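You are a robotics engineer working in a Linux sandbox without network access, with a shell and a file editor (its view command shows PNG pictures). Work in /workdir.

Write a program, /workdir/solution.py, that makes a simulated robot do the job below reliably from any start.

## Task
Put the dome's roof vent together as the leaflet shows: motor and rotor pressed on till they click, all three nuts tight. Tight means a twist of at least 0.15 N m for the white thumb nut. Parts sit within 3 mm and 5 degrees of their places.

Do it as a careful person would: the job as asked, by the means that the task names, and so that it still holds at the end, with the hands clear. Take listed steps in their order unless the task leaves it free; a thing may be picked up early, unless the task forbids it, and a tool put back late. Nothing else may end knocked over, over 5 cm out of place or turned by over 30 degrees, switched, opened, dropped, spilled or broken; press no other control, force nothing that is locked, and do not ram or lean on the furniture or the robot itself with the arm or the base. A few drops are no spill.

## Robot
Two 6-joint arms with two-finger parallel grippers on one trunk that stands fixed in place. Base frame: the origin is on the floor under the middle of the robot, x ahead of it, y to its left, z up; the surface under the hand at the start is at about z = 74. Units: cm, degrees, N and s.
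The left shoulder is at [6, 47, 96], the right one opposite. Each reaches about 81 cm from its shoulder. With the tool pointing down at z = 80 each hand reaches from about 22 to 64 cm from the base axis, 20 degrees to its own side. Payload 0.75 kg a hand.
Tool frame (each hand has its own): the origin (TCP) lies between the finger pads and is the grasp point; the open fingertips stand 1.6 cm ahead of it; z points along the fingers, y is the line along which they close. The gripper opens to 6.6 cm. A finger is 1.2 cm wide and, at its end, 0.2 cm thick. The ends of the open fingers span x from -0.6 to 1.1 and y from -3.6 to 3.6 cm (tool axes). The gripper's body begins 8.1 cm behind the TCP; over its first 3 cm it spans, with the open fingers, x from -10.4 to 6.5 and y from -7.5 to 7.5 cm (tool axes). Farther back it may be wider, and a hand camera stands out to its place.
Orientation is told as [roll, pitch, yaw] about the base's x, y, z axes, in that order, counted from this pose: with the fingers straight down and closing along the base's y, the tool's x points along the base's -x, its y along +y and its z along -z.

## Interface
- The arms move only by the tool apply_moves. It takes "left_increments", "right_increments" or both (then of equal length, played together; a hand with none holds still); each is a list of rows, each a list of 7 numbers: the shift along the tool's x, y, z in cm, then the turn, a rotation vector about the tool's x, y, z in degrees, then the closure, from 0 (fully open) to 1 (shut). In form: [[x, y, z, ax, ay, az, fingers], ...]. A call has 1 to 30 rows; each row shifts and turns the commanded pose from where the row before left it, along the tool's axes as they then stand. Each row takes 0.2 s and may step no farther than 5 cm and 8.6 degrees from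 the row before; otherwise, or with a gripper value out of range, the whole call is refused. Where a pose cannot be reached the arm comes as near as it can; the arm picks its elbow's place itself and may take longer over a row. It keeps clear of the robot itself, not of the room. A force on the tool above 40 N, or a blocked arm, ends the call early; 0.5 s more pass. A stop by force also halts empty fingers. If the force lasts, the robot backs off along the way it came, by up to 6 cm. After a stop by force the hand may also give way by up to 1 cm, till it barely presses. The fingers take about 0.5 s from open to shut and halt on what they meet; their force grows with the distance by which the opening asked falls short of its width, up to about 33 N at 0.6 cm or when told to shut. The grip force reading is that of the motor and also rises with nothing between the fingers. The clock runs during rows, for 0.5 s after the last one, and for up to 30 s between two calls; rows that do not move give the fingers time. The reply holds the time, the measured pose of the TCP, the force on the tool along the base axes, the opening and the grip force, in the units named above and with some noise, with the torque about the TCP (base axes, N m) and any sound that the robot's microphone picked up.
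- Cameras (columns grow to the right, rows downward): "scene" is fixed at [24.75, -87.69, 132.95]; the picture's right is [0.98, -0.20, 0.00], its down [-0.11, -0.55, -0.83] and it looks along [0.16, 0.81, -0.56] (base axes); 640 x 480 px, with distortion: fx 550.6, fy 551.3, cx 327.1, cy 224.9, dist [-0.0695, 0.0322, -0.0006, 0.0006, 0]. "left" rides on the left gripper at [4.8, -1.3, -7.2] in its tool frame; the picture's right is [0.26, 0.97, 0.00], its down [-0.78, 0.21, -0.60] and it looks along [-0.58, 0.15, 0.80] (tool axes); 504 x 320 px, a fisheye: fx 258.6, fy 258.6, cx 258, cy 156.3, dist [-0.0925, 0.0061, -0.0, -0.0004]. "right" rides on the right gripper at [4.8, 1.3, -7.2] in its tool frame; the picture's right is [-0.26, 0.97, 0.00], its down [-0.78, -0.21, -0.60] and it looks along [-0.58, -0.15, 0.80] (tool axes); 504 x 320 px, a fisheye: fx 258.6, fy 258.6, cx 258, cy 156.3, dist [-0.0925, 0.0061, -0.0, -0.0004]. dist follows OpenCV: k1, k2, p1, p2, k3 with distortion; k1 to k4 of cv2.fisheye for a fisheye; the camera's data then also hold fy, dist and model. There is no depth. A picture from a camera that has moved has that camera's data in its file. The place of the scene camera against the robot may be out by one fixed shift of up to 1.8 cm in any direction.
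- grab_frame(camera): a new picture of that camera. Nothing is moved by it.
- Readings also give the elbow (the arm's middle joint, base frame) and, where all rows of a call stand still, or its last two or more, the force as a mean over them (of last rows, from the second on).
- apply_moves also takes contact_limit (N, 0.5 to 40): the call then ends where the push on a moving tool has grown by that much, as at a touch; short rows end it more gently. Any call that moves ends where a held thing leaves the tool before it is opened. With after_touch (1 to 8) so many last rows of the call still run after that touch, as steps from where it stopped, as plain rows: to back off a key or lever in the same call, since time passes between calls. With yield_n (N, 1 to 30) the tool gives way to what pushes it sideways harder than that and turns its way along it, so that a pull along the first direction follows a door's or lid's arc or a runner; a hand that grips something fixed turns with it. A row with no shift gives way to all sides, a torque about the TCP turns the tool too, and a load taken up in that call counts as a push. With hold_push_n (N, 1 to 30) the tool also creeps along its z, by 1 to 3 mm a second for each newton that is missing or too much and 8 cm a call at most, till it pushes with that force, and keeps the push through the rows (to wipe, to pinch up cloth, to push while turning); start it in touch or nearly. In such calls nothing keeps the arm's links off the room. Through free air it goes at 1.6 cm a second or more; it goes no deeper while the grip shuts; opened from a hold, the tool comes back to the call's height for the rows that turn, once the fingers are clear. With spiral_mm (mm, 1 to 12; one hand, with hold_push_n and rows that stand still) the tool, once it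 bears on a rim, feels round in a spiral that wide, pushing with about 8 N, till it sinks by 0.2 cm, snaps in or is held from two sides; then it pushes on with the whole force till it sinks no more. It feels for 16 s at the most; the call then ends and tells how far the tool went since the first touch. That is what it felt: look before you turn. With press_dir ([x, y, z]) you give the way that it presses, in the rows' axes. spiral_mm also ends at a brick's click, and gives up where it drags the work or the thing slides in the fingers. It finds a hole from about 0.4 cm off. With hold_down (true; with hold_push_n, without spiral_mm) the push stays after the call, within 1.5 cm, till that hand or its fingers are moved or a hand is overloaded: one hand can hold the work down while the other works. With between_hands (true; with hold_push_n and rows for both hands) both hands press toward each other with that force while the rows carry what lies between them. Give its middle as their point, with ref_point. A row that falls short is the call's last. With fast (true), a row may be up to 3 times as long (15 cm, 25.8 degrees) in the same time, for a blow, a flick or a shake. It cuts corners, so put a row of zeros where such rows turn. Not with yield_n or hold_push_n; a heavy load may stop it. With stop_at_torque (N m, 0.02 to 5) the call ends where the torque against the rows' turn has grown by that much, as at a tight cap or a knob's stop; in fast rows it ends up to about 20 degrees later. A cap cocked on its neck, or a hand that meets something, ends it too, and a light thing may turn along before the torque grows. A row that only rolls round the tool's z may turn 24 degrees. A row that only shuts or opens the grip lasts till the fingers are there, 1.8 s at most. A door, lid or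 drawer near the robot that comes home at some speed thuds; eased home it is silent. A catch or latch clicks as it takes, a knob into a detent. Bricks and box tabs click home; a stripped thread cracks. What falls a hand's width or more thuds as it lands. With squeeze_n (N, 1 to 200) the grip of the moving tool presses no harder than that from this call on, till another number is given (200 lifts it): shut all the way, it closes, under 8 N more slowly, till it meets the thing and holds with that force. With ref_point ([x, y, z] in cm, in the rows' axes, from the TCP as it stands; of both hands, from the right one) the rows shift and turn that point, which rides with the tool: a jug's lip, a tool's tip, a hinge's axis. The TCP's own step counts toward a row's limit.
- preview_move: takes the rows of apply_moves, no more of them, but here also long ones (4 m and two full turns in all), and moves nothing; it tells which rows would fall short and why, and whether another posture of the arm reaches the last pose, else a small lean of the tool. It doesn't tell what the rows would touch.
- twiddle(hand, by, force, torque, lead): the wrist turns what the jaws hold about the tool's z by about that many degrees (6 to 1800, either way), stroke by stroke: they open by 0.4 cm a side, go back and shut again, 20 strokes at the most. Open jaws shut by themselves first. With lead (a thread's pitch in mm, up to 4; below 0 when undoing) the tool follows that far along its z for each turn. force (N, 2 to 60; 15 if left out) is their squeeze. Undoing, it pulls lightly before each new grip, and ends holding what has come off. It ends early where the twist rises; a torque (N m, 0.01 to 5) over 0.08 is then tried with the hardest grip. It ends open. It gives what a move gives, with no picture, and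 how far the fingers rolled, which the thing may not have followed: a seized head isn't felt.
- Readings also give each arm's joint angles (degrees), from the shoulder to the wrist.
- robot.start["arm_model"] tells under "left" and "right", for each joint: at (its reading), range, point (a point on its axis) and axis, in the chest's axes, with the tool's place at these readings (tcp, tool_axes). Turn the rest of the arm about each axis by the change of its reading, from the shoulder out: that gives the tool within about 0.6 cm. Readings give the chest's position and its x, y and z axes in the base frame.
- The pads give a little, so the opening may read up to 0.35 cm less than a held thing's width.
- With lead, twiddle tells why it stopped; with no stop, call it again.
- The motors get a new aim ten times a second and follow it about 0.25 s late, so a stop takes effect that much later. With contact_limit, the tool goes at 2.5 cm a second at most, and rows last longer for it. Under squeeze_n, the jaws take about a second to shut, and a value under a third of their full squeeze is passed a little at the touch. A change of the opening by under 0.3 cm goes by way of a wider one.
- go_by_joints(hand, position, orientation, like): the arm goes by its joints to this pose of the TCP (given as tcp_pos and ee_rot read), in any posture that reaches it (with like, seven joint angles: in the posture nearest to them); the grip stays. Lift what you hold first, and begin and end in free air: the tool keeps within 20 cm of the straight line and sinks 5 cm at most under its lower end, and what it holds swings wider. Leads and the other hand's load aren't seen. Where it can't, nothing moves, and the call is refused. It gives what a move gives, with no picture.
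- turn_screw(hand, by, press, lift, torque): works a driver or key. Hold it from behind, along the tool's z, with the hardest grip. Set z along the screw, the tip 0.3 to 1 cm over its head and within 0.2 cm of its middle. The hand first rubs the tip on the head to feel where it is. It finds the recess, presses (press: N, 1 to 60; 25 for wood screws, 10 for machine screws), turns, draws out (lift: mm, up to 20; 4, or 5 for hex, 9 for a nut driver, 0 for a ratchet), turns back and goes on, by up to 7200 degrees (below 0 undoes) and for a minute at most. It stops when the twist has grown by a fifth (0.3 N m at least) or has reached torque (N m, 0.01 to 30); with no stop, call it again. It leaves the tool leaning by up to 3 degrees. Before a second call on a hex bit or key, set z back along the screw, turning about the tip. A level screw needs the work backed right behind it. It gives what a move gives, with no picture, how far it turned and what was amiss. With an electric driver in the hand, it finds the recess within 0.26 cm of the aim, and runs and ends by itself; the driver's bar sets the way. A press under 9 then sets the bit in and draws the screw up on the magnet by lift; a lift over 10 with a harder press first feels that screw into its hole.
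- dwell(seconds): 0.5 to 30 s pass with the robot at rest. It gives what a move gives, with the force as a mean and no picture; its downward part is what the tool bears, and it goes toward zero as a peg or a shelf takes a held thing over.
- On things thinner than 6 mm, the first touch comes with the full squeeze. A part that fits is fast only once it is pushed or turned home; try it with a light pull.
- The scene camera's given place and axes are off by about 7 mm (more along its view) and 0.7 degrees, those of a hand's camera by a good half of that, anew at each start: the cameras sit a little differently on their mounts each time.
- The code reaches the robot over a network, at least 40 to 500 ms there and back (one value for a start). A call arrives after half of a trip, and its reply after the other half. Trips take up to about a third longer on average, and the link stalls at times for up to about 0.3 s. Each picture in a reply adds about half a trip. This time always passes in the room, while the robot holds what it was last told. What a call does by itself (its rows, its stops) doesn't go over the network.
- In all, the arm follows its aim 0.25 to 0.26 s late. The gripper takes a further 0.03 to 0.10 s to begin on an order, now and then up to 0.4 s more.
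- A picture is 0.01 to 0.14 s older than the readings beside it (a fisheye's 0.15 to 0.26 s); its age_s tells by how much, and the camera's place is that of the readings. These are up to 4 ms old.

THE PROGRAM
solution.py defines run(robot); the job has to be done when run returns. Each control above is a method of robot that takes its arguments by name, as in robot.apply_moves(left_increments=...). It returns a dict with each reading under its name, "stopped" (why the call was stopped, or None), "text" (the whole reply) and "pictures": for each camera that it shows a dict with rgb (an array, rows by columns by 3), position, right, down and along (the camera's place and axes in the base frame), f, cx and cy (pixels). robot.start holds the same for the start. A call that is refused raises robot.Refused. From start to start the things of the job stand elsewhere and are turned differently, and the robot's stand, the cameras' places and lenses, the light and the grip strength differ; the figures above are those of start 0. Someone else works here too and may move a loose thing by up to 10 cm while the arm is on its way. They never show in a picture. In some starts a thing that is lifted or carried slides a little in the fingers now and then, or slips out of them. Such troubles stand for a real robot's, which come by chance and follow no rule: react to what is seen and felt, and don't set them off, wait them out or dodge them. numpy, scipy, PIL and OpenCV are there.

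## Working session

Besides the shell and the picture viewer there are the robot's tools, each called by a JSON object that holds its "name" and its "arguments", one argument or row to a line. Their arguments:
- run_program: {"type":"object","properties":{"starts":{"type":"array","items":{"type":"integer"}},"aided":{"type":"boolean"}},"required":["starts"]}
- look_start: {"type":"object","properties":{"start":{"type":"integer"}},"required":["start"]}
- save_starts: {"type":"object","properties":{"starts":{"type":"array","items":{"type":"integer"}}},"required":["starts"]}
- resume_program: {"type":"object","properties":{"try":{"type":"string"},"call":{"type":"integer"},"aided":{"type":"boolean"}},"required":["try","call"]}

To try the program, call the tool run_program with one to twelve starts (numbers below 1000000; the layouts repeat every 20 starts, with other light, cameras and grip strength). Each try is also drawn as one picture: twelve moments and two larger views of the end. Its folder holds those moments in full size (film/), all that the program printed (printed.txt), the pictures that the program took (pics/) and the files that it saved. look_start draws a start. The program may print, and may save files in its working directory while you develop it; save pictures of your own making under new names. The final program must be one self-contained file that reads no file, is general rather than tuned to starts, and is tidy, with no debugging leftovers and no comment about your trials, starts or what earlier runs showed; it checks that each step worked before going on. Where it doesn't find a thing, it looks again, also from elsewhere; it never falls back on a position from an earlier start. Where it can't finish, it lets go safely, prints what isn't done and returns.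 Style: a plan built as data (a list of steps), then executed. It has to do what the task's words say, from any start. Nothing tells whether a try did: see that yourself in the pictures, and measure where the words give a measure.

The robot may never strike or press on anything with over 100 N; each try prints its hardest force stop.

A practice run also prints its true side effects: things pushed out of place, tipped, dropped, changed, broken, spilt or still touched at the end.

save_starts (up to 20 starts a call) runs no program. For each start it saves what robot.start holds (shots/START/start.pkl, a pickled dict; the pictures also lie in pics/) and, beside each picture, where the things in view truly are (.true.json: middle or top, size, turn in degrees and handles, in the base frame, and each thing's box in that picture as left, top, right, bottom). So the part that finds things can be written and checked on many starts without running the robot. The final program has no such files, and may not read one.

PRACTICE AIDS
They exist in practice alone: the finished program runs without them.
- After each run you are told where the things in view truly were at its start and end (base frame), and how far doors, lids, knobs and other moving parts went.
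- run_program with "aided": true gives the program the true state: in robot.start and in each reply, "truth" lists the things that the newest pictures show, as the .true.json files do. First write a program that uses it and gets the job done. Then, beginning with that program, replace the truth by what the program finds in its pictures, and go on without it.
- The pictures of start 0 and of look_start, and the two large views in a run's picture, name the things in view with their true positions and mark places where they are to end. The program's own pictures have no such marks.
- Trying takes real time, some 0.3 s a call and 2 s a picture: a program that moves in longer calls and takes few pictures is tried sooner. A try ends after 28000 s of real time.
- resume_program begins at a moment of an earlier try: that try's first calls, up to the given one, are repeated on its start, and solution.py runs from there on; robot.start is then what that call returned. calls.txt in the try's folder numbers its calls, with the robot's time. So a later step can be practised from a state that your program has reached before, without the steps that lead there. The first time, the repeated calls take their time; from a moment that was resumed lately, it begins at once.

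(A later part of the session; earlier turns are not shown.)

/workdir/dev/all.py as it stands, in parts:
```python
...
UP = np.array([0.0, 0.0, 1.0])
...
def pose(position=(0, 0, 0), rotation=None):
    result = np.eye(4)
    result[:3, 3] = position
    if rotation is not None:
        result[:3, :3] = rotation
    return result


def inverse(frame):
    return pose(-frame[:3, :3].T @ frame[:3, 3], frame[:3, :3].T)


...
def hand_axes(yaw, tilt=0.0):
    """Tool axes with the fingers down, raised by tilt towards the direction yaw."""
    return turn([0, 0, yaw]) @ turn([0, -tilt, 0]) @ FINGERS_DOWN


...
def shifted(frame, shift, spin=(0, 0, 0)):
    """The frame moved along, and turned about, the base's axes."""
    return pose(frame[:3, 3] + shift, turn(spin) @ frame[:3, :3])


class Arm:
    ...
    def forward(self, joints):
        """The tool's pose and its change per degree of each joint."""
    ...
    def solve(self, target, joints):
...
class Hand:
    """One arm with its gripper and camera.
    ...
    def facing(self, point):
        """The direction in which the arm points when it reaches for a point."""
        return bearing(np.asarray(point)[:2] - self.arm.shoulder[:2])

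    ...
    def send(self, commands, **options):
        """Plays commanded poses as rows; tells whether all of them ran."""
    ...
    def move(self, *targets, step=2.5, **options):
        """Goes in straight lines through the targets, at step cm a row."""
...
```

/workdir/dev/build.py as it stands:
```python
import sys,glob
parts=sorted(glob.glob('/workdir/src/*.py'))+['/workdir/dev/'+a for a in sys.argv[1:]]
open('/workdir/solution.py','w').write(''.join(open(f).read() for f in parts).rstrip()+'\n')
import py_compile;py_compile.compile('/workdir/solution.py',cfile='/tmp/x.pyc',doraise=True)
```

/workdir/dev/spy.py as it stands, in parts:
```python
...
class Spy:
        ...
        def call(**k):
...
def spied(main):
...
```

```bash
cd /workdir && cat runs/015_start1/out.txt | cut -c1-300 | grep -v "^True\|^False"; tail -9 runs/015_start1/moves.txt | cut -c1-220
```

```text
housing 0.6689736661289224 [ 48.88 -13.49  74.  ] [-0.08 -0.08  0.7 ] [ 0.    0.02 -0.12 -0.79 -0.54 -0.01]
hood 0.6886843116883026 [50.91  5.67 73.95] [1.97 1.49 1.03] hood [50.7, 5.8, 75.0] y-90 t0
hood 0.6702221141781161 [51.03  5.54 74.01] [2.05 1.49 1.1 ] hood [50.7, 5.8, 75.0] y-90 t0
hood 0.6112569167610936 [51.09  5.51 73.99] [2.11 1.39 1.24] hood [50.7, 5.8, 75.0] y-90 t0
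before 0.5760340613443985 [1.05 0.03 2.26] [  61.19 -134.29  -14.87]
held 0.6187965186110094 [1.03 0.09 2.25] [-0.55 -0.05 -0.83] 5.28 hood [50.6, 5.8, 75.0] y-90 t0
   ! 192 205.2 apply_moves {'stopped': 'stopped in row 4 (right hand): the held thing left the tool; the commanded pose is now the measured one'}
LOST
hood 0.6866754269446266 [50.89  5.63 73.97] [ 1.89  1.57 -2.18] hood [50.7, 5.6, 75.0] y-93 t0
hood 0.6644620665674501 [51.02  5.4  73.97] [ 2.05  1.53 -1.7 ] hood [50.7, 5.6, 75.0] y-93 t0
hood 0.6415815460095321 [51.1   5.35 73.99] [ 2.04  1.53 -1.93] hood [50.7, 5.6, 75.0] y-93 t0
before 0.6191108080176364 [ 1.12 -0.09  2.24] [  65.42 -132.63  -16.24]
held 0.6334098724979816 [1.09 0.08 2.19] [-0.55 -0.05 -0.83] 5.28 hood [50.5, 5.8, 75.0] y-93 t0
housing L 0.34690214898802724 [ 49.29 -11.79  73.99] [-0.34 -0.12  3.81] [ 0.   -0.61  0.45 -4.41  2.16 -0.1 ] [ 49.57  39.53  75.99  17.24  40.38 -28.81]
8.7 214 R 0.64 [1.09 0.08 2.2 ] [  70.73 -130.42  -17.76] [-0.34  0.03 10.45] [ 1.09 -0.34 -4.54] L 0.57 0.6 [-0.34 -0.03 10.33] [-1.06 -2.1  -2.43] [-0.15  0.53  0.09] [1.07 0.74 0.35] hood [48.1, -13.2, 85.3] y-90 t2 | housing [48.5, -13.3, 77.8] y-88 t0
8.1 221 R 0.64 [1.09 0.07 2.2 ] [  70.82 -130.39  -17.77] [-0.1  -0.09  8.6 ] [ 0.13 -0.02 -0.29] L 0.66 0.67 [-0.09  0.06  8.61] [-1.61 -1.68  0.03] [-0.07  0.18 -0.09] [0.13 0.11 0.06] hood [48.4, -13.1, 83.6] y-88 t2 | housing [48.5, -13.3, 77.8] y-88 t0
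8.0 228 R 0.63 [1.09 0.07 2.2 ] [  72.61 -129.53  -18.4 ] [0.05 0.08 8.14] [ 0.46 -0.56 -1.69] L 0.67 0.69 [0.01 0.03 8.14] [-1.19 -2.01 -0.09] [-0.01  0.06 -0.04] [-0.06 -0.06 -0.08] hood [48.4, -13.1, 83.1] y-88 t2 | housing [48.5, -13.3, 77.8] y-88 t0
over 230 R 0.63 [1.09 0.07 2.2 ] [  72.67 -129.5   -18.39] [0.01 0.02 8.13] [ 0.49 -0.55 -0.17] L 0.66 0.7 [0.01 0.06 8.15] [-1.15 -1.98  0.12] [0. 0. 0.] [-0.02 -0.02  0.  ] hood [48.4, -13.1, 83.1] y-88 t2 | housing [48.5, -13.3, 77.8] y-88 t0
CHECK hood_over 230
7.4 233 R 0.65 [1.08 0.07 2.21] [  72.69 -129.52  -18.32] [0.17 0.11 7.67] [0.11 0.11 0.21] L 0.66 0.68 [0.15 0.1  7.68] [-1.29 -1.39  0.26] [0.01 0.01 0.01] [-0.16 -0.1   0.01] hood [48.6, -13.0, 82.7] y-88 t2 | housing [48.5, -13.3, 77.8] y-88 t0
7.0 236 R 0.66 [1.08 0.07 2.21] [  72.48 -130.41  -17.48] [0.24 0.13 7.62] [ 1.27 -0.9   0.92] L 0.66 0.69 [0.21 0.17 7.65] [-0.16 -2.39  0.91] [ 0.03  0.02 -0.02] [-0.01  0.03 -0.15] hood [48.6, -13.0, 82.6] y-87 t2 | housing [48.5, -13.3, 77.8] y-88 t0
6.6 239 R 0.66 [1.07 0.08 2.2 ] [  70.39 -132.07  -15.97] [0.31 0.28 7.65] [ 1.3  -0.82  2.58] L 0.66 0.7 [0.35 0.13 7.63] [-0.4  -2.25  1.66] [-0.    0.08  0.01] [ 0.07  0.03 -0.35] hood [48.7, -12.9, 82.6] y-87 t2 | housing [48.5, -13.2, 77.8] y-89 t0
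6.2 242 R 0.65 [1.06 0.08 2.19] [  71.72 -131.96  -15.49] [0.37 0.13 7.67] [ 1.32 -1.71 -0.17] L 0.65 0.7 [0.34 0.14 7.69] [-0.45 -2.99  1.5 ] [ 0.01  0.01 -0.01] [ 0.04  0.02 -0.16] hood [48.7, -12.9, 82.7] y-87 t3 | housing [48.5, -13.2, 77.8] y-89 t0
   ! 243 245.3 apply_moves {'stopped': 'stopped in row 1 (right hand): the force on the tool passed its limit at 40 N (the readings are from after the stop); the commanded pose is now the measured one'}
hood [48.6, -12.9, 82.1] y-86 t7 | housing [48.5, -13.2, 77.8] y-89 t0
CHECK hood 248
housing 0.7876520845627646 [ 48.55 -12.36  74.17] [-3.14 -1.43 -1.74] [ 0.    0.95 -0.34  2.67 -1.3  -0.46]
nut 0.8799451062228367 [27.98 -9.06 73.43] [ 0.45  0.31 27.  ] nut [27.8, -2.6, 74.8] y-61 t0 | nut [28.6, -9.8, 74.8] y-63 t0 | nut [36.7, -2.0, 74.8] y-111 t0
nut 0.8912777062538693 [28.01 -9.35 73.27] [ 1.49  0.39 27.  ] nut [27.8, -2.6, 74.8] y-61 t0 | nut [28.6, -9.8, 74.8] y-63 t0 | nut [36.7, -2.0, 74.8] y-111 t0
nut 0.8810141045351375 [28.15 -9.5  73.2 ] [ 1.57  0.42 27.  ] nut [27.8, -2.6, 74.8] y-61 t0 | nut [28.6, -9.8, 74.8] y-63 t0 | nut [36.7, -2.0, 74.8] y-111 t0
before 0.8393891502707133 [-0.04 -0.17  2.  ] [-48.95 172.43  -2.26]
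held 0.8523429684664868 [-0.05 -0.    1.96] [ 0.02 -0.   -1.  ] 2.35 nut [27.8, -2.6, 74.8] y-61 t0 | nut [28.4, -9.8, 74.9] y-62 t1 | nut [36.7, -2.0, 74.8] y-111 t0
housing L 0.2450811080537496 [ 49.5  -12.05  73.99] [0.13 0.79 1.18] [ 0.   -0.63  0.13 -4.86  1.48 -0.26] [ 49.54  40.16  75.58  17.15  39.29 -28.22]
8.3 279 0.74 [-0.06 -0.    1.98] [ 0.02 -0.01 -1.  ] 0.7 [-0.66  0.41  8.57] [3.98 1.4  7.06] [([44.9, -18.5, 84.7], -85.0, 2)] housing [48.5, -13.2, 77.8] y-89 t0
7.9 284 0.75 [-0.08 -0.01  1.99] [ 0.03 -0.01 -1.  ] 0.67 [-0.   -0.04  8.43] [ 3.64 -0.2   7.2 ] [([45.5, -18.9, 84.7], -85.0, 3)] housing [48.5, -13.2, 77.8] y-89 t0
7.8 286 0.71 [-0.08 -0.    1.97] [ 0.03 -0.01 -1.  ] 0.66 [0.03 0.12 7.9 ] [ 3.12 -0.37  7.77] [([45.6, -18.8, 84.1], -84.0, 4)] housing [48.5, -13.2, 77.8] y-89 t0
over 291 0.7 [-0.09 -0.    1.98] [ 0.03 -0.02 -1.  ] 0.65 [ 0.06 -0.02  7.93] [ 2.81 -0.44  8.39] [([45.6, -18.9, 84.2], -84.0, 4)] housing [48.5, -13.2, 77.8] y-89 t0
CHECK nut_over 292
7.5 294 0.77 [-0.09 -0.    1.98] [ 0.03 -0.02 -1.  ] 0.65 [-0.14  0.    7.34] [ 3.09 -0.62  8.59] [([45.4, -19.0, 83.5], -83.0, 5)] housing [48.5, -13.2, 77.8] y-89 t0
[-1.7 -1.8  2.9]
7.3 296 0.82 [-0.09  0.    1.98] [ 0.04 -0.02 -1.  ] 0.65 [-0.2   0.01  7.15] [ 2.93 -0.51  8.77] [([45.4, -19.0, 83.4], -83.0, 5)] housing [48.5, -13.2, 77.8] y-89 t0
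[-5.3 -3.7  0.7]
7.1 298 0.85 [-0.08  0.02  1.97] [ 0.03 -0.02 -1.  ] 0.65 [-0.09 -0.04  6.93] [ 2.42 -0.45  8.93] [([45.5, -19.1, 83.2], -83.0, 5)] housing [48.5, -13.2, 77.8] y-89 t0
[-6.8 -6.1 -0.6]
6.9 300 0.83 [-0.08  0.03  1.97] [ 0.03 -0.03 -1.  ] 0.65 [ 0.02 -0.14  6.93] [ 2.34 -0.42  9.09] [([45.7, -19.1, 83.2], -82.0, 5)] housing [48.5, -13.2, 77.8] y-89 t0
[-1.8 -0.5  1. ]
6.7 302 0.82 [-0.07  0.02  1.96] [ 0.03 -0.03 -1.  ] 0.64 [0.09 0.19 6.83] [ 2.66 -0.74  9.  ] [([45.7, -18.8, 83.0], -83.0, 5)] housing [48.5, -13.2, 77.8] y-89 t0
[ 0.6 -0.5  2.8]
CHECK nut_on 303
   ! 304 347.6 twiddle {'stopped': 'the grip shut on nothing', 'fingers rolled': 150.0, 'strokes': 2}
tw 305 0.35 [ 0.13 -0.26  2.  ] [ 0.03 -0.03 -1.  ] 0.69 [0.22 0.3  7.66] [ -1.42  -4.79 -44.7 ] [([46.9, -19.0, 81.7], 101.0, 61)] housing [48.5, -13.2, 77.8] y-89 t0
   ! 307 350.3 twiddle {'stopped': 'the jaws are shut, and hold nothing', 'fingers rolled': 0.0, 'strokes': 0}
tw 308 0.19 [ 0.17 -0.27  1.99] [ 0.04 -0.03 -1.  ] 0.72 [0.24 0.27 7.75] [ -1.72  -5.28 -44.21] [([46.9, -19.0, 81.7], 101.0, 60)] housing [48.5, -13.2, 77.8] y-89 t0
   ! 310 353.0 twiddle {'stopped': 'the jaws are shut, and hold nothing', 'fingers rolled': 0.0, 'strokes': 0}
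tw 311 0.18 [ 0.17 -0.28  1.98] [ 0.04 -0.04 -1.  ] 0.71 [0.26 0.25 7.75] [ -1.62  -5.43 -43.95] [([46.9, -19.0, 81.7], 101.0, 60)] housing [48.5, -13.2, 77.8] y-89 t0
   ! 313 355.7 twiddle {'stopped': 'the jaws are shut, and hold nothing', 'fingers rolled': 0.0, 'strokes': 0}
tw 314 0.16 [ 0.19 -0.05  2.01] [ 0.04 -0.03 -1.  ] 0.72 [0.31 0.47 7.71] [ -1.83  -5.43 -44.02] [([46.9, -19.0, 81.7], 101.0, 60)] housing [48.5, -13.2, 77.8] y-89 t0
293 289.3 apply_m r {'right_increments': 2} [45.27, -19.12, 84.58] [-4.6, 1.0, 39.1] F [-1.7, -1.8, 2.9] T [0.0, 0.05, -0.05] w 2.35 32.8 
295 290.5 apply_m r {'right_increments': 1} [45.26, -19.12, 84.41] [-4.9, 1.2, 39.3] F [-5.3, -3.7, 0.7] T [0.05, -0.03, 0.01] w 2.35 33.4 
297 291.6 apply_m r {'right_increments': 1} [45.37, -19.19, 84.17] [-5.3, 1.5, 39.5] F [-6.8, -6.1, -0.6] T [0.15, -0.08, -0.01] w 2.35 32.9 
299 292.9 apply_m r {'right_increments': 1} [45.52, -19.23, 84.17] [-5.7, 1.4, 39.8] F [-1.8, -0.5, 1.0] T [-0.14, 0.13, -0.02] w 2.35 33.0 
301 294.0 apply_m r {'right_increments': 1} [45.54, -18.97, 84.05] [-5.3, 0.8, 39.6] F [0.6, -0.5, 2.8] T [-0.18, 0.19, 0.01] w 2.35 33.4 
304 347.6 twiddle r {'hand': 'right', 'by': 360, 'force': 15, 'torque': 0.25, 'lead': 1} [45.64, -18.59, 83.63] [-3.8, -2.3, -16.4] F [-0.4, 0.1, 1.1] T [-0.03, 0.06, 0.0] w 0.0 8.0 {'stopped': 'the grip shut on nothing'
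307 350.3 twiddle r {'hand': 'right', 'by': 360, 'force': 15, 'torque': 0.25, 'lead': 1} [45.64, -18.59, 83.62] [-3.8, -2.3, -16.4] F [-1.1, -0.2, 1.9] T [0.01, -0.01, -0.01] w 0.0 8.5 {'stopped': 'the jaws are shut, and
310 353.0 twiddle r {'hand': 'right', 'by': 360, 'force': 15, 'torque': 0.25, 'lead': 1} [45.64, -18.59, 83.61] [-3.8, -2.3, -16.4] F [-1.0, 1.3, 2.1] T [0.01, 0.03, -0.03] w 0.0 9.1 {'stopped': 'the jaws are shut, and h
313 355.7 twiddle r {'hand': 'right', 'by': 360, 'force': 15, 'torque': 0.25, 'lead': 1} [45.65, -18.59, 83.62] [-3.8, -2.3, -16.4] F [-1.5, -1.3, 1.1] T [0.02, -0.04, 0.04] w 0.0 8.1 {'stopped': 'the jaws are shut, and 
```

```bash
cd /workdir && cat > dev/x10.py <<'EOF'
def main(robot):
    R = Hand(robot, 'right'); np.set_printoptions(precision=3)
    Hand(robot, 'left').move(pose([33, 25, 92], hand_axes(-45)))
    p = np.array([48, -14, 86.]); T = pose(p, hand_axes(R.facing(p)))
    R.move(shifted(T, 2 * UP), T); q = R.arm.solve(T, R.joints)
    print(robot.grab_frame(camera='right').keys())
    def F(dq, dz=0, dy=0): return R.arm.forward(R.arm.solve(T @ pose([0, dy, -dz]), q) + dq)[0]
    def st(): return (inverse(T) @ R.tool)[:3, 3], R.joints - q
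    z = np.zeros(6); d = np.array([.6, 0, 0, .7, .7, .7])
    for name, path in [('A', lambda i: [F(d, 2.5), F(d, 2.5), F(z, 2), F(z, 1), F(z, .7), F(z, .4), F(z, .2), F(z)]),
                       ('B', lambda i: [F(z, 2.5), F(z, 2.5), F(z, 2), F(z, 1), F(z, .7), F(z, .4), F(z, .2), F(z)]),
                       ('Z', lambda i: [F(z)]),
                       ('D', lambda i: [F(z, -.15 * i)])]:
        for i in range(9):
            R.send(path(i)); a = st(); R.call('dwell', seconds=.5); b = st()
            print(name, *a, b[0] - a[0], b[1] - a[1])
run = spied(main)
EOF
python3 dev/build.py spy.py xlib.py x10.py
```

```text
(no output)
```

{"name": "run_program", "arguments": {
  "starts": [0,1],
  "aided": true
}}

```text
start 0: the program ran to its end; ended at 114 s after 75 calls; force stops 0; side effects: none; picture: runs/016_start0/film.png
truly, at the start (base frame, cm): vent housing middle [48.2, -14.2, 77.8], turned -90.0 degrees; insect screen middle [51.8, -35.2, 75.4], turned -86.0 degrees; solar hood middle [50.7, 5.8, 75.0], turned -90.0 degrees; fan motor middle [29.8, -17.8, 75.7], turned -105.0 degrees; fan rotor middle [36.7, -31.1, 75.0], turned -90.0 degrees; white thumb nut middle [29.5, 3.2, 74.8], turned -123.0 degrees; white thumb nut middle [28.7, -9.0, 74.8], turned -67.0 degrees; white thumb nut middle [34.9, -5.3, 74.8], turned -82.0 degrees; brass post middle [35.7, -59.2, 79.8], turned -90.0 degrees; brass post middle [40.7, -59.2, 79.8], turned -90.0 degrees; green mosaic pane middle [54.7, -52.9, 79.4], turned 0.0 degrees; yellow mosaic pane middle [54.7, -56.5, 79.4], turned 0.0 degrees; vent leaflet middle [72.0, -31.2, 87.3], turned -90.0 degrees; brass post middle [35.7, -64.2, 79.8], turned -90.0 degrees; brass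 post middle [40.7, -64.2, 79.8], turned -90.0 degrees; purple mosaic pane middle [54.7, -60.1, 79.4], turned 0.0 degrees
truly, at the end (base frame, cm): vent housing middle [48.2, -14.2, 77.8], turned -90.0 degrees; insect screen middle [51.8, -35.2, 75.4], turned -86.0 degrees; solar hood middle [50.7, 5.8, 75.0], turned -90.0 degrees; fan motor middle [29.8, -17.8, 75.7], turned -105.0 degrees; fan rotor middle [36.7, -31.1, 75.0], turned -90.0 degrees; white thumb nut middle [29.5, 3.2, 74.8], turned -123.0 degrees; white thumb nut middle [28.7, -9.0, 74.8], turned -67.0 degrees; white thumb nut middle [34.9, -5.3, 74.8], turned -82.0 degrees; vent leaflet middle [72.0, -31.2, 87.3], turned -90.0 degrees; green mosaic pane middle [54.7, -52.9, 79.4], turned 0.0 degrees; yellow mosaic pane middle [54.7, -56.5, 79.4], turned 0.0 degrees; dome door middle [33.8, 69.4, 100.2], turned to 0.0 degrees (shut 0.0, open 95.0)
truly, parts that move: dome door turns from 0 (shut) to 95 (open) degrees: 0 at the start, 0 to 0 on the way, 0 at the end
D [-0.326  0.011  0.51 ] [ 0.049  0.761 -0.397 -0.104 -0.763  0.012] [0.038 0.017 0.1  ] [ 0.018  0.14  -0.062 -0.     0.122  0.018]
D [-0.311  0.023  0.64 ] [ 0.062  0.891 -0.382 -0.104 -0.809  0.026] [ 0.02 -0.01  0.03] [-0.01  -0.026  0.108 -0.    -0.082 -0.01 ]

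start 1: the program ran to its end; ended at 105 s after 75 calls; force stops 0; side effects: none; picture: runs/016_start1/film.png
truly, at the start (base frame, cm): vent housing middle [48.2, -14.2, 77.8], turned -90.0 degrees; insect screen middle [49.8, -37.2, 75.4], turned -58.0 degrees; solar hood middle [50.7, 5.8, 75.0], turned -90.0 degrees; fan motor middle [30.2, -18.9, 75.7], turned -105.0 degrees; fan rotor middle [34.1, -29.2, 75.0], turned -83.0 degrees; white thumb nut middle [27.8, -2.6, 74.8], turned -61.0 degrees; white thumb nut middle [28.6, -9.8, 74.8], turned -63.0 degrees; white thumb nut middle [36.7, -2.0, 74.8], turned -111.0 degrees; brass post middle [35.7, -59.2, 79.8], turned -90.0 degrees; brass post middle [40.7, -59.2, 79.8], turned -90.0 degrees; green mosaic pane middle [54.7, -52.9, 79.4], turned 0.0 degrees; yellow mosaic pane middle [54.7, -56.5, 79.4], turned 0.0 degrees; brass post middle [35.7, -64.2, 79.8], turned -90.0 degrees; brass post middle [40.7, -64.2, 79.8], turned -90.0 degrees; purple mosaic pane middle [54.7, -60.1, 79.4], turned 0.0 degrees; post holder middle [38.2, -64.2, 74.9], turned -90.0 degrees
truly, at the end (base frame, cm): vent housing middle [48.2, -14.2, 77.8], turned -90.0 degrees; insect screen middle [49.8, -37.2, 75.4], turned -58.0 degrees; solar hood middle [50.7, 5.8, 75.0], turned -90.0 degrees; fan motor middle [30.2, -18.9, 75.7], turned -105.0 degrees; fan rotor middle [34.1, -29.2, 75.0], turned -83.0 degrees; white thumb nut middle [27.8, -2.6, 74.8], turned -61.0 degrees; white thumb nut middle [28.6, -9.8, 74.8], turned -63.0 degrees; white thumb nut middle [36.7, -2.0, 74.8], turned -111.0 degrees; vent leaflet middle [72.0, -31.2, 87.3], turned -90.0 degrees; green mosaic pane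 middle [54.7, -52.9, 79.4], turned 0.0 degrees; yellow mosaic pane middle [54.7, -56.5, 79.4], turned 0.0 degrees; dome door middle [33.8, 69.4, 100.2], turned to 0.0 degrees (shut 0.0, open 95.0)
truly, parts that move: dome door turns from 0 (shut) to 95 (open) degrees: 0 at the start, 0 to 0 on the way, 0 at the end
D [-0.089 -0.032  0.75 ] [ 0.115  0.546  0.48  -0.419 -1.224  0.388] [ 0.006 -0.008  0.04 ] [-0.008  0.014  0.055 -0.    -0.068 -0.008]
D [-0.097 -0.038  0.9  ] [ 0.109  0.589  0.7   -0.421 -1.587  0.384] [0.058 0.007 0.07 ] [ 0.008 -0.003  0.145  0.    -0.042  0.008]
```

```bash
cd /workdir && cat runs/016_start0/out.txt runs/016_start1/out.txt | cut -c1-200
```

```text
dict_keys(['stopped', 'text', 'taken', 'truth', 'pictures'])
A [-0.129  0.115 -0.29 ] [ 0.123  0.109 -0.776  0.     0.667  0.457] [ 0.026 -0.017  0.04 ] [-0.019 -0.035  0.145 -0.    -0.109 -0.019]
A [-0.222  0.169 -0.43 ] [ 0.181  0.076 -0.992  0.     0.716  0.014] [ 0.014 -0.002  0.04 ] [-0.002  0.073 -0.056  0.     0.083 -0.002]
A [-0.249  0.123 -0.39 ] [ 0.131  0.163 -1.074 -0.     0.711  0.065] [ 0.009 -0.044  0.05 ] [-0.047  0.01   0.08   0.    -0.09  -0.047]
A [-0.195  0.038 -0.18 ] [ 0.04   0.17  -0.672 -0.     0.302  0.074] [ 0.02 -0.01  0.04] [-0.01   0.059 -0.03   0.     0.071 -0.01 ]
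A [-0.291  0.064 -0.39 ] [ 0.068  0.181 -1.107 -0.001  0.626  0.202] [ 0.02 -0.01  0.05] [-0.01   0.065 -0.021  0.     0.057 -0.01 ]
A [-0.343  0.112 -0.47 ] [ 0.121  0.25  -1.393 -0.002  0.843  0.355] [ 0.025 -0.031  0.05 ] [-0.034  0.054 -0.002  0.001  0.048 -0.034]
A [-0.098  0.076 -0.08 ] [ 0.081  0.171 -0.476 -0.     0.305 -0.085] [ 0.02 -0.01  0.04] [-0.01   0.059 -0.03  -0.     0.071 -0.01 ]
A [-0.159  0.155 -0.11 ] [ 0.165  0.214 -0.614  0.     0.3   -0.001] [ 0.02 -0.01  0.04] [-0.01   0.059 -0.03   0.     0.071  0.09 ]
A [-0.318  0.081 -0.51 ] [ 0.086  0.249 -1.47  -0.     1.021  0.02 ] [ 0.019 -0.024  0.05 ] [-0.025 -0.012  0.122  0.    -0.109 -0.025]
B [-0.063  0.065 -0.06 ] [ 0.069  0.265 -0.61   0.     0.545  0.003] [ 0.02 -0.01  0.04] [-0.01  -0.021  0.118 -0.    -0.097 -0.01 ]
B [-0.107  0.056 -0.14 ] [ 0.06   0.235 -0.712  0.     0.577 -0.007] [0.022 0.004 0.05 ] [ 0.005  0.062 -0.015  0.     0.053  0.005]
B [-0.257  0.052 -0.3  ] [ 0.056  0.319 -1.185  0.     0.766 -0.01 ] [ 0.014 -0.002  0.04 ] [-0.002  0.073 -0.057 -0.     0.083 -0.002]
B [-0.181  0.036 -0.23 ] [ 0.039  0.267 -0.95   0.     0.683 -0.028] [ 0.02 -0.01  0.04] [-0.01   0.059 -0.03  -0.     0.071 -0.01 ]
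B [-0.189  0.03  -0.25 ] [ 0.032  0.353 -1.149 -0.     0.896 -0.034] [ 0.028 -0.003  0.05 ] [-0.004 -0.033  0.161 -0.    -0.127 -0.004]
B [-0.218  0.019 -0.29 ] [ 0.058  0.316 -1.16  -0.104  0.844  0.018] [ 0.02 -0.01  0.04] [-0.01   0.059 -0.03  -0.     0.071 -0.01 ]
B [-0.161  0.026 -0.18 ] [ 0.066  0.412 -1.121 -0.104  0.908  0.026] [0.008 0.006 0.04 ] [ 0.007  0.007  0.066 -0.    -0.073  0.007]
B [-0.115  0.049 -0.11 ] [ 0.09   0.352 -0.87  -0.103  0.718  0.051] [ 0.028 -0.003  0.04 ] [-0.004  0.041  0.003  0.     0.056 -0.004]
B [-0.239  0.029 -0.33 ] [ 0.068  0.338 -1.279 -0.103  0.942  0.028] [0.022 0.004 0.04 ] [ 0.005  0.055 -0.023  0.     0.068  0.005]
Z [-0.201  0.046 -0.27 ] [ 0.086  0.369 -1.218 -0.103  0.949  0.046] [0.022 0.004 0.03 ] [ 0.005  0.049 -0.031  0.     0.082  0.005]
Z [-0.159  0.041 -0.19 ] [ 0.081  0.402 -1.122 -0.103  0.919  0.041] [ 0.014 -0.002  0.03 ] [-0.002 -0.014  0.084 -0.    -0.071 -0.002]
Z [-0.137  0.045 -0.14 ] [ 0.085  0.383 -0.987 -0.103  0.804  0.046] [-0.002 -0.014  0.01 ] [-0.015  0.091 -0.148  0.     0.157 -0.015]
Z [-0.131  0.037 -0.11 ] [ 0.077  0.469 -1.086 -0.103  0.917  0.038] [ 0.014 -0.002  0.02 ] [-0.002 -0.02   0.076 -0.    -0.056 -0.002]
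Z [-0.123  0.043 -0.06 ] [ 0.084  0.482 -1.012 -0.103  0.83   0.044] [0.008 0.006 0.02 ] [ 0.007 -0.005  0.05   0.    -0.044  0.007]
Z [-0.115  0.049 -0.03 ] [ 0.09   0.564 -1.103 -0.103  0.94   0.051] [0.008 0.006 0.01 ] [ 0.007 -0.012  0.042  0.    -0.03   0.007]
Z [-0.101  0.048 -0.01 ] [ 0.088  0.544 -1.027 -0.103  0.883  0.049] [-0.009  0.044  0.01 ] [ 0.047  0.027 -0.031  0.     0.004  0.047]
Z [-0.102  0.098  0.01 ] [ 0.142  0.56  -1.017 -0.103  0.857  0.102] [-0.    0.    0.01] [ 0.     0.006  0.008 -0.    -0.014  0.   ]
Z [-0.102  0.098  0.03 ] [ 0.142  0.573 -1.001 -0.103  0.828  0.102] [-0.    0.    0.01] [ 0.     0.006  0.008 -0.    -0.014  0.   ]
D [-0.094  0.104  0.05 ] [ 0.149  0.567 -0.951 -0.104  0.784  0.01 ] [ 0.012 -0.016  0.02 ] [-0.017 -0.016  0.069 -0.    -0.053 -0.017]
D [-0.09   0.082  0.07 ] [ 0.125  0.57  -0.916 -0.104  0.746 -0.014] [-0.014  0.002  0.01 ] [ 0.002  0.039 -0.052  0.001  0.014  0.101]
D [-0.177  0.064  0.11 ] [ 0.106  0.636 -0.961 -0.104  0.525  0.067] [ 0.006 -0.008  0.03 ] [-0.008  0.005  0.05  -0.    -0.055 -0.008]
D [-0.213  0.061  0.15 ] [ 0.103  0.665 -0.935 -0.104  0.37   0.064] [0.008 0.006 0.03 ] [ 0.007  0.001  0.057 -0.    -0.058  0.007]
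D [-0.277  0.062  0.2  ] [ 0.103  0.684 -0.872 -0.104  0.088  0.065] [ 0.006 -0.008  0.02 ] [-0.008 -0.001  0.042 -0.    -0.041 -0.008]
D [-0.293  0.05   0.25 ] [ 0.09   0.753 -0.9   -0.104  0.047  0.052] [0.036 0.003 0.06 ] [ 0.003 -0.043  0.2   -0.    -0.156  0.003]
D [-0.329  0.047  0.36 ] [ 0.087  0.747 -0.671 -0.104 -0.376  0.05 ] [ 0.028 -0.003  0.05 ] [-0.004  0.048  0.009  0.     0.043 -0.004]
D [-0.326  0.011  0.51 ] [ 0.049  0.761 -0.397 -0.104 -0.763  0.012] [0.038 0.017 0.1  ] [ 0.018  0.14  -0.062 -0.     0.122  0.018]
D [-0.311  0.023  0.64 ] [ 0.062  0.891 -0.382 -0.104 -0.809  0.026] [ 0.02 -0.01  0.03] [-0.01  -0.026  0.108 -0.    -0.082 -0.01 ]
dict_keys(['stopped', 'text', 'taken', 'truth', 'pictures'])
A [-0.134  0.073 -0.47 ] [ 0.153 -0.232 -0.503 -0.209  0.436  0.458] [ 0.02 -0.01  0.05] [-0.01  -0.015  0.127 -0.    -0.112 -0.01 ]
A [-0.214 -0.003 -0.47 ] [ 0.072  0.033 -0.993 -0.208  0.761  0.375] [ 0.02 -0.01  0.05] [-0.01  -0.016  0.128 -0.    -0.112 -0.01 ]
A [-0.206  0.003 -0.46 ] [ 0.078  0.021 -0.949 -0.207  0.729  0.081] [ 0.012 -0.016  0.04 ] [-0.017  0.077 -0.063  0.     0.086 -0.017]
A [-0.136 -0.069 -0.26 ] [-0.037  0.065 -0.637 -0.104  0.471 -0.16 ] [ 0.028 -0.003  0.04 ] [-0.004 -0.039  0.152 -0.    -0.112 -0.003]
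A [-0.112  0.078 -0.17 ] [ 0.158  0.067 -0.461 -0.208  0.295  0.263] [ 0.014 -0.002  0.03 ] [-0.002 -0.013  0.084 -0.    -0.071 -0.002]
A [-0.08   0.102 -0.06 ] [ 0.222  0.066 -0.241 -0.312  0.076  0.356] [ 0.014 -0.002  0.04 ] [-0.002  0.073 -0.056  0.001  0.083 -0.003]
A [-0.297  0.021 -0.51 ] [ 0.097  0.2   -1.379 -0.207  0.98   0.2  ] [ 0.02 -0.01  0.05] [-0.01  -0.016  0.129 -0.    -0.113 -0.01 ]
A [-0.158  0.104 -0.2  ] [ 0.149  0.154 -0.683 -0.104  0.429  0.326] [ 0.034 -0.011  0.07 ] [-0.012  0.046  0.054  0.001  0.    -0.012]
A [0.035 0.117 0.16 ] [ 0.237  0.184 -0.023 -0.31   0.041  0.471] [ 0.014 -0.002  0.03 ] [-0.002 -0.012  0.082 -0.    -0.07  -0.001]
B [-0.14   0.017 -0.12 ] [ 0.13   0.165 -0.543 -0.312  0.28   0.363] [ 0.006 -0.008  0.03 ] [-0.009  0.085 -0.098  0.001  0.113 -0.009]
B [-0.22   0.005 -0.21 ] [ 0.117  0.211 -0.806 -0.312  0.397  0.35 ] [ 0.028 -0.003  0.05 ] [-0.004 -0.033  0.16  -0.    -0.127 -0.003]
B [-0.156  0.005 -0.08 ] [ 0.117  0.306 -0.726 -0.311  0.421  0.349] [ 0.014 -0.002  0.03 ] [-0.002 -0.013  0.084 -0.    -0.071 -0.001]
B [-0.028  0.003  0.06 ] [ 0.116  0.183 -0.22  -0.311  0.138  0.349] [ 0.014 -0.002  0.03 ] [-0.002  0.067 -0.064  0.001  0.097 -0.003]
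B [-0.056  0.007  0.02 ] [ 0.119  0.221 -0.37  -0.311  0.25   0.352] [ 0.02 -0.01  0.04] [-0.01  -0.02   0.117 -0.    -0.097 -0.01 ]
B [-0.075 -0.034  0.   ] [ 0.076  0.252 -0.466 -0.311  0.316  0.308] [-0.014  0.002  0.04 ] [ 0.002 -0.022  0.12  -0.001 -0.198  0.003]
B [-0.069 -0.042  0.   ] [ 0.067  0.238 -0.44  -0.311  0.304  0.3  ] [ 0.014 -0.002  0.03 ] [-0.002 -0.013  0.083 -0.    -0.07  -0.001]
B [-0.107 -0.058 -0.02 ] [ 0.049  0.231 -0.468 -0.311  0.238  0.283] [ 0.014 -0.002  0.04 ] [-0.002  0.073 -0.057  0.     0.083 -0.002]
B [-0.085 -0.054  0.   ] [ 0.054  0.274 -0.507 -0.311  0.334  0.287] [0.016 0.012 0.04 ] [ 0.013 -0.01   0.098 -0.    -0.088  0.014]
Z [-0.045 -0.023  0.08 ] [ 0.087  0.236 -0.278 -0.311  0.143  0.321] [ 0.014 -0.002  0.03 ] [-0.002  0.067 -0.065  0.001  0.098 -0.003]
Z [-0.024 -0.019  0.13 ] [ 0.092  0.298 -0.293 -0.311  0.197  0.325] [-0.014  0.002 -0.01 ] [ 0.002  0.026 -0.067  0.     0.042  0.002]
Z [-0.024 -0.019  0.13 ] [ 0.092  0.298 -0.293 -0.311  0.197  0.325] [ 0.   -0.    0.01] [ 0.037  0.007  0.007 -0.104 -0.013  0.066]
Z [-0.024 -0.019  0.15 ] [ 0.129  0.312 -0.278 -0.414  0.169  0.391] [0.008 0.006 0.02 ] [ 0.007 -0.005  0.049 -0.    -0.044  0.007]
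Z [-0.003 -0.028  0.19 ] [ 0.119  0.371 -0.309 -0.414  0.24   0.38 ] [ 0.   -0.    0.01] [ 0.     0.007  0.008 -0.    -0.014  0.   ]
Z [-0.003 -0.028  0.21 ] [ 0.119  0.384 -0.294 -0.414  0.212  0.38 ] [0.008 0.006 0.01 ] [ 0.007 -0.011  0.041 -0.    -0.03   0.007]
Z [ 0.004 -0.022  0.22 ] [ 0.126  0.373 -0.253 -0.414  0.182  0.387] [-0.   -0.    0.01] [ 0.     0.007  0.008 -0.    -0.014  0.   ]
Z [ 0.004 -0.022  0.24 ] [ 0.126  0.386 -0.237 -0.414  0.154  0.387] [ 0.002  0.014 -0.01 ] [ 0.015 -0.01  -0.001  0.     0.011  0.015]
Z [ 0.006 -0.008  0.23 ] [ 0.141  0.376 -0.238 -0.414  0.165  0.402] [ 0.006 -0.008  0.01 ] [-0.008 -0.008  0.034 -0.    -0.026 -0.008]
D [ 0.012 -0.016  0.25 ] [ 0.132  0.375 -0.197 -0.414  0.124  0.394] [ 0.008  0.006 -0.   ] [ 0.007 -0.018  0.033  0.    -0.015  0.007]
D [ 0.012 -0.016  0.26 ] [ 0.132  0.381 -0.189 -0.414  0.11   0.394] [-0.006  0.008  0.01 ] [ 0.008  0.021 -0.019  0.    -0.002  0.008]
D [-0.022 -0.004  0.28 ] [ 0.144  0.393 -0.171 -0.415 -0.019  0.407] [-0.044 -0.009  0.05 ] [-0.01   0.053  0.    -0.001 -0.154 -0.008]
D [-0.045 -0.023  0.44 ] [ 0.125  0.474 -0.003 -0.416 -0.368  0.39 ] [ 0.014 -0.002  0.04 ] [-0.002 -0.005  0.089 -0.    -0.084 -0.001]
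D [-0.052 -0.015  0.49 ] [ 0.133  0.442  0.155 -0.417 -0.595  0.401] [0.   0.   0.02] [-0.     0.092 -0.132  0.001  0.139 -0.001]
D [-0.088 -0.018  0.53 ] [ 0.13   0.472  0.18  -0.418 -0.749  0.399] [ 0.012 -0.016  0.05 ] [-0.017  0.006  0.089 -0.    -0.095 -0.016]
D [-0.124 -0.021  0.68 ] [ 0.127  0.576  0.286 -0.419 -1.059  0.399] [0.022 0.004 0.04 ] [ 0.005 -0.022  0.121 -0.    -0.099  0.006]
D [-0.089 -0.032  0.75 ] [ 0.115  0.546  0.48  -0.419 -1.224  0.388] [ 0.006 -0.008  0.04 ] [-0.008  0.014  0.055 -0.    -0.068 -0.008]
D [-0.097 -0.038  0.9  ] [ 0.109  0.589  0.7   -0.421 -1.587  0.384] [0.058 0.007 0.07 ] [ 0.008 -0.003  0.145  0.    -0.042  0.008]
```

```bash
cd /workdir && cat > dev/x10.py <<'EOF'
def main(robot):
    R = Hand(robot, 'right'); np.set_printoptions(precision=2)
    Hand(robot, 'left').move(pose([33, 25, 92], hand_axes(-45)))
    p = np.array([48, -14, 86.]); T = pose(p, hand_axes(R.facing(p)))
    R.move(shifted(T, 2 * UP), T); q = R.arm.solve(T, R.joints); print(q)
    print(np.linalg.inv(R.arm.forward(q)[1])[:, :3] @ T[:3, :3])
    def F(dq, dz=0, dy=0, dx=0): return R.arm.forward(R.arm.solve(T @ pose([dx, dy, -dz]), q) + dq)[0]
    def st(): return (inverse(T) @ R.tool)[:3, 3], R.joints - q, np.array(R.reply['right_joint angles'])[R.arm.live] - q, R.force, R.reply['t']
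    z = np.zeros(6); d = np.array([.6, 0, 0, .7, .7, .7]); e = np.array([.8, -3, 2, 1, 1, 1])
    for name, path in [('A0', lambda i: [F(d, 2.5), F(d, 2.5), F(z, 2), F(z, 1), F(z, .7), F(z, .4), F(z, .2), F(z), F(z), F(z), F(z)]),
                       ('At', lambda i: [F(d, 2.5), F(d, 2.5), F(z, 2), F(z, 1), F(z, .7), F(z, .4), F(z, .2), F(z, .06), F(z, .04), F(z, .02), F(z)]),
                       ('A1', lambda i: [F(d, 2.5), F(d, 2.5), F(z)]),
                       ('E', lambda i: [F(e), F(e), F(e), F(e * .5), F(z), F(z)]),
                       ('E-', lambda i: [F(e * [1, 1, -1, 1, 1, 1])] * 3 + [F(e * .5 * [1, 1, -1, 1, 1, 1]), F(z), F(z)])]:
        for i in range(7):
            R.send(path(i)); print(name, *st())
run = spied(main)
EOF
python3 dev/build.py spy.py xlib.py x10.py
```

```text
(no output)
```

{"name": "run_program", "arguments": {
  "starts": [0],
  "aided": true
}}

```text
start 0: the program ran to its end; ended at 86 s after 37 calls; force stops 0; side effects: none; picture: runs/017_start0/film.png
truly, at the start (base frame, cm): vent housing middle [48.2, -14.2, 77.8], turned -90.0 degrees; insect screen middle [51.8, -35.2, 75.4], turned -86.0 degrees; solar hood middle [50.7, 5.8, 75.0], turned -90.0 degrees; fan motor middle [29.8, -17.8, 75.7], turned -105.0 degrees; fan rotor middle [36.7, -31.1, 75.0], turned -90.0 degrees; white thumb nut middle [29.5, 3.2, 74.8], turned -123.0 degrees; white thumb nut middle [28.7, -9.0, 74.8], turned -67.0 degrees; white thumb nut middle [34.9, -5.3, 74.8], turned -82.0 degrees; brass post middle [35.7, -59.2, 79.8], turned -90.0 degrees; brass post middle [40.7, -59.2, 79.8], turned -90.0 degrees; green mosaic pane middle [54.7, -52.9, 79.4], turned 0.0 degrees; yellow mosaic pane middle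 [54.7, -56.5, 79.4], turned 0.0 degrees; vent leaflet middle [72.0, -31.2, 87.3], turned -90.0 degrees; brass post middle [35.7, -64.2, 79.8], turned -90.0 degrees; brass post middle [40.7, -64.2, 79.8], turned -90.0 degrees; purple mosaic pane middle [54.7, -60.1, 79.4], turned 0.0 degrees
truly, at the end (base frame, cm): vent housing middle [48.2, -14.2, 77.8], turned -90.0 degrees; insect screen middle [51.8, -35.2, 75.4], turned -86.0 degrees; solar hood middle [50.7, 5.8, 75.0], turned -90.0 degrees; fan motor middle [29.8, -17.8, 75.7], turned -105.0 degrees; fan rotor middle [36.7, -31.1, 75.0], turned -90.0 degrees; white thumb nut middle [29.5, 3.2, 74.8], turned -123.0 degrees; white thumb nut middle [28.7, -9.0, 74.8], turned -67.0 degrees; white thumb nut middle [34.9, -5.3, 74.8], turned -82.0 degrees; vent leaflet middle [72.0, -31.2, 87.3], turned -90.0 degrees; green mosaic pane middle [54.7, -52.9, 79.4], turned 0.0 degrees; dome door middle [33.8, 69.4, 100.2], turned to 0.0 degrees (shut 0.0, open 95.0); yellow mosaic pane middle [54.7, -56.5, 79.4], turned 0.0 degrees
truly, parts that move: dome door turns from 0 (shut) to 95 (open) degrees: 0 at the start, 0 to 0 on the way, 0 at the end
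E- [-0.19  0.49 -0.24] [ 0.48 -0.03 -0.41  0.1   0.05  0.59] [ 0.47 -0.01 -0.43  0.09  0.    0.55] [-2.5 -2.   0.8] 83.9
E- [-0.18  0.38 -0.47] [ 0.37 -0.12 -0.71  0.1   0.53  0.37] [ 0.37 -0.11 -0.63  0.09  0.5   0.45] [0.6 0.7 2.5] 85.9
```

```bash
cd /workdir && cat runs/017_start0/out.txt | cut -c1-200
```

```text
[38.13 42.21 63.73  0.01 74.1  -0.05]
[[-0.    1.07  0.  ]
 [-2.27 -0.    0.65]
 [ 4.2   0.    0.78]
 [-0.    0.   -0.  ]
 [-1.93 -0.   -1.43]
 [-0.    1.07  0.  ]]
A0 [-0.12  0.12 -0.27] [ 0.09  0.1  -0.73  0.1   0.62 -0.1 ] [ 0.17  0.19 -0.83  0.09  0.7  -0.05] [3.8 2.8 2.3] 8.9
A0 [-0.22  0.16 -0.34] [ 0.17  0.12 -0.89  0.    0.57  0.01] [ 0.17  0.19 -1.03 -0.01  0.6   0.05] [3.9 2.8 2.2] 11.9
A0 [-0.19  0.06 -0.21] [ 0.1   0.21 -0.8  -0.1   0.49  0.06] [ 0.17  0.19 -0.73 -0.11  0.4   0.15] [1.  0.3 2.5] 14.9
A0 [-0.23  0.06 -0.31] [ 0.1   0.16 -0.92 -0.1   0.55  0.17] [ 0.17  0.19 -1.03 -0.11  0.6   0.15] [1.6 1.2 2.4] 17.9
A0 [-0.19 -0.07 -0.27] [-0.04  0.17 -0.86 -0.1   0.58 -0.08] [ 0.07  0.19 -0.93 -0.21  0.6   0.05] [3.5 2.8 2.4] 20.9
A0 [-0.32  0.1  -0.37] [ 0.18  0.17 -1.05 -0.21  0.48  0.17] [ 0.17  0.19 -1.13 -0.21  0.6   0.25] [2.5 3.2 1.2] 23.9
A0 [-0.1   0.06 -0.25] [ 0.14  0.23 -0.92 -0.21  0.89  0.23] [ 0.17  0.19 -0.93 -0.21  0.8   0.25] [0.3 0.7 1.9] 26.9
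At [-0.13  0.14 -0.12] [ 0.19  0.21 -0.63 -0.1   0.42  0.35] [ 0.17  0.19 -0.63 -0.11  0.4   0.35] [-1.3  0.5  1. ] 29.9
At [-0.18  0.09 -0.19] [ 0.13  0.21 -0.77 -0.1   0.46  0.29] [ 0.17  0.29 -0.93 -0.11  0.5   0.35] [3.2 2.4 2.3] 32.9
At [-0.    0.14  0.13] [ 0.18  0.26 -0.21 -0.1   0.16  0.44] [ 0.17  0.29 -0.23 -0.11  0.2   0.45] [-2.3 -1.8 -0.1] 35.9
At [-0.15  0.15 -0.09] [ 0.08  0.21 -0.57  0.21  0.26  0.26] [ 0.17  0.29 -0.63  0.19  0.3   0.35] [3.8 3.2 2. ] 39.0
At [-0.17  0.1  -0.05] [ 0.18  0.27 -0.6  -0.21  0.23  0.47] [ 0.17  0.29 -0.53 -0.21  0.2   0.55] [3.8 3.5 1.6] 41.9
At [-0.19  0.14 -0.14] [ 0.19  0.26 -0.77 -0.1   0.4   0.15] [ 0.27  0.29 -0.73 -0.11  0.4   0.15] [-0.5  0.7  1.2] 44.9
At [-0.16  0.17 -0.06] [ 0.18  0.24 -0.57 -0.    0.23  0.31] [ 0.17  0.29 -0.53 -0.01  0.3   0.35] [3.7 1.7 0.8] 47.9
A1 [-0.19  0.32 -0.32] [ 0.46  0.23 -1.07 -0.31  0.84  0.67] [ 0.47  0.29 -1.13 -0.31  0.8   0.75] [3.1 3.8 3. ] 49.3
A1 [-0.16  0.18 -0.35] [ 0.2   0.22 -1.09  0.    0.98  0.43] [ 0.17  0.29 -1.13 -0.01  1.    0.45] [4.  2.2 2.6] 50.6
A1 [-0.21  0.06 -0.27] [ 0.1   0.24 -0.97 -0.1   0.64  0.46] [ 0.17  0.29 -1.03 -0.11  0.7   0.45] [3.6 2.7 2.6] 52.0
A1 [-0.26  0.24 -0.28] [ 0.29  0.19 -0.9  -0.1   0.41  0.15] [ 0.27  0.29 -1.03 -0.11  0.5   0.15] [2.6 2.9 3.4] 53.4
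A1 [-0.07  0.09 -0.04] [ 0.13  0.29 -0.61 -0.1   0.53  0.09] [ 0.17  0.29 -0.53 -0.11  0.5   0.05] [3.9 3.6 2.1] 54.8
A1 [-0.12  0.16 -0.23] [ 0.09  0.22 -0.85  0.21  0.74 -0.03] [ 0.17  0.29 -0.93  0.19  0.7  -0.05] [3.5 3.3 1.4] 56.2
A1 [-0.36  0.36 -0.54] [ 0.38  0.24 -1.51 -0.    0.97  0.31] [ 0.37  0.29 -1.53 -0.01  1.    0.35] [2.2 2.5 2. ] 57.7
E [ 0.42  0.31 -0.13] [ 0.33 -0.64  0.92  0.    0.21  0.26] [ 0.37 -0.61  0.97 -0.01  0.2   0.35] [-9.3 -6.7 -0.3] 59.6
E [ 0.15  0.1  -0.11] [ 0.03 -0.02 -0.17  0.21  0.7  -0.09] [ 0.07 -0.01 -0.13  0.19  0.7   0.05] [-9.  -6.5  0.9] 61.7
E [ 0.26  0.13 -0.03] [ 0.1  -0.29  0.47  0.1   0.22  0.  ] [ 0.07 -0.21  0.37  0.09  0.3   0.05] [-8.9 -6.2  0.4] 63.7
E [ 0.13  0.1  -0.11] [ 0.19 -0.06 -0.11 -0.21  0.57  0.28] [ 0.17 -0.01 -0.03 -0.21  0.5   0.35] [-8.8 -5.5 -0.7] 65.8
E [ 0.29  0.21 -0.12] [ 0.19 -0.34  0.39  0.11  0.45  0.2 ] [ 0.27 -0.31  0.37  0.09  0.5   0.25] [-9.6 -7.   0.4] 67.8
E [ 0.25  0.36 -0.09] [ 0.39 -0.31  0.39  0.    0.32  0.42] [ 0.37 -0.31  0.47 -0.01  0.2   0.35] [-9.  -6.5 -0.1] 69.8
E [ 0.28  0.34 -0.03] [ 0.25 -0.26  0.43  0.31  0.33  0.1 ] [ 0.27 -0.21  0.37  0.29  0.4   0.15] [-8.6 -6.7  0. ] 71.8
E- [-0.2   0.27 -0.49] [ 0.25 -0.18 -0.64  0.1   0.42  0.15] [ 0.27 -0.11 -0.63  0.09  0.4   0.25] [2.  1.9 3. ] 73.8
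E- [-0.2   0.15 -0.78] [ 0.16 -0.44 -0.73 -0.    0.67  0.1 ] [ 0.17 -0.41 -0.83 -0.01  0.7   0.15] [2.9 1.8 3.4] 75.9
E- [-0.13  0.22 -0.57] [ 0.27 -0.46 -0.28 -0.11  0.24  0.33] [ 0.27 -0.41 -0.33 -0.11  0.3   0.35] [1.8 1.8 2.9] 77.9
E- [-0.15  0.29 -0.39] [ 0.27 -0.06 -0.66  0.1   0.52  0.18] [ 0.37 -0.01 -0.73  0.09  0.5   0.25] [2.1 2.3 2.9] 79.8
E- [-0.29  0.43 -0.41] [ 0.54  0.09 -0.98 -0.21  0.49  0.63] [ 0.57  0.19 -1.13 -0.21  0.5   0.65] [-0.4  0.4  2. ] 81.8
E- [-0.19  0.49 -0.24] [ 0.48 -0.03 -0.41  0.1   0.05  0.59] [ 0.47 -0.01 -0.43  0.09  0.    0.55] [-2.5 -2.   0.8] 83.9
E- [-0.18  0.38 -0.47] [ 0.37 -0.12 -0.71  0.1   0.53  0.37] [ 0.37 -0.11 -0.63  0.09  0.5   0.45] [0.6 0.7 2.5] 85.9
```

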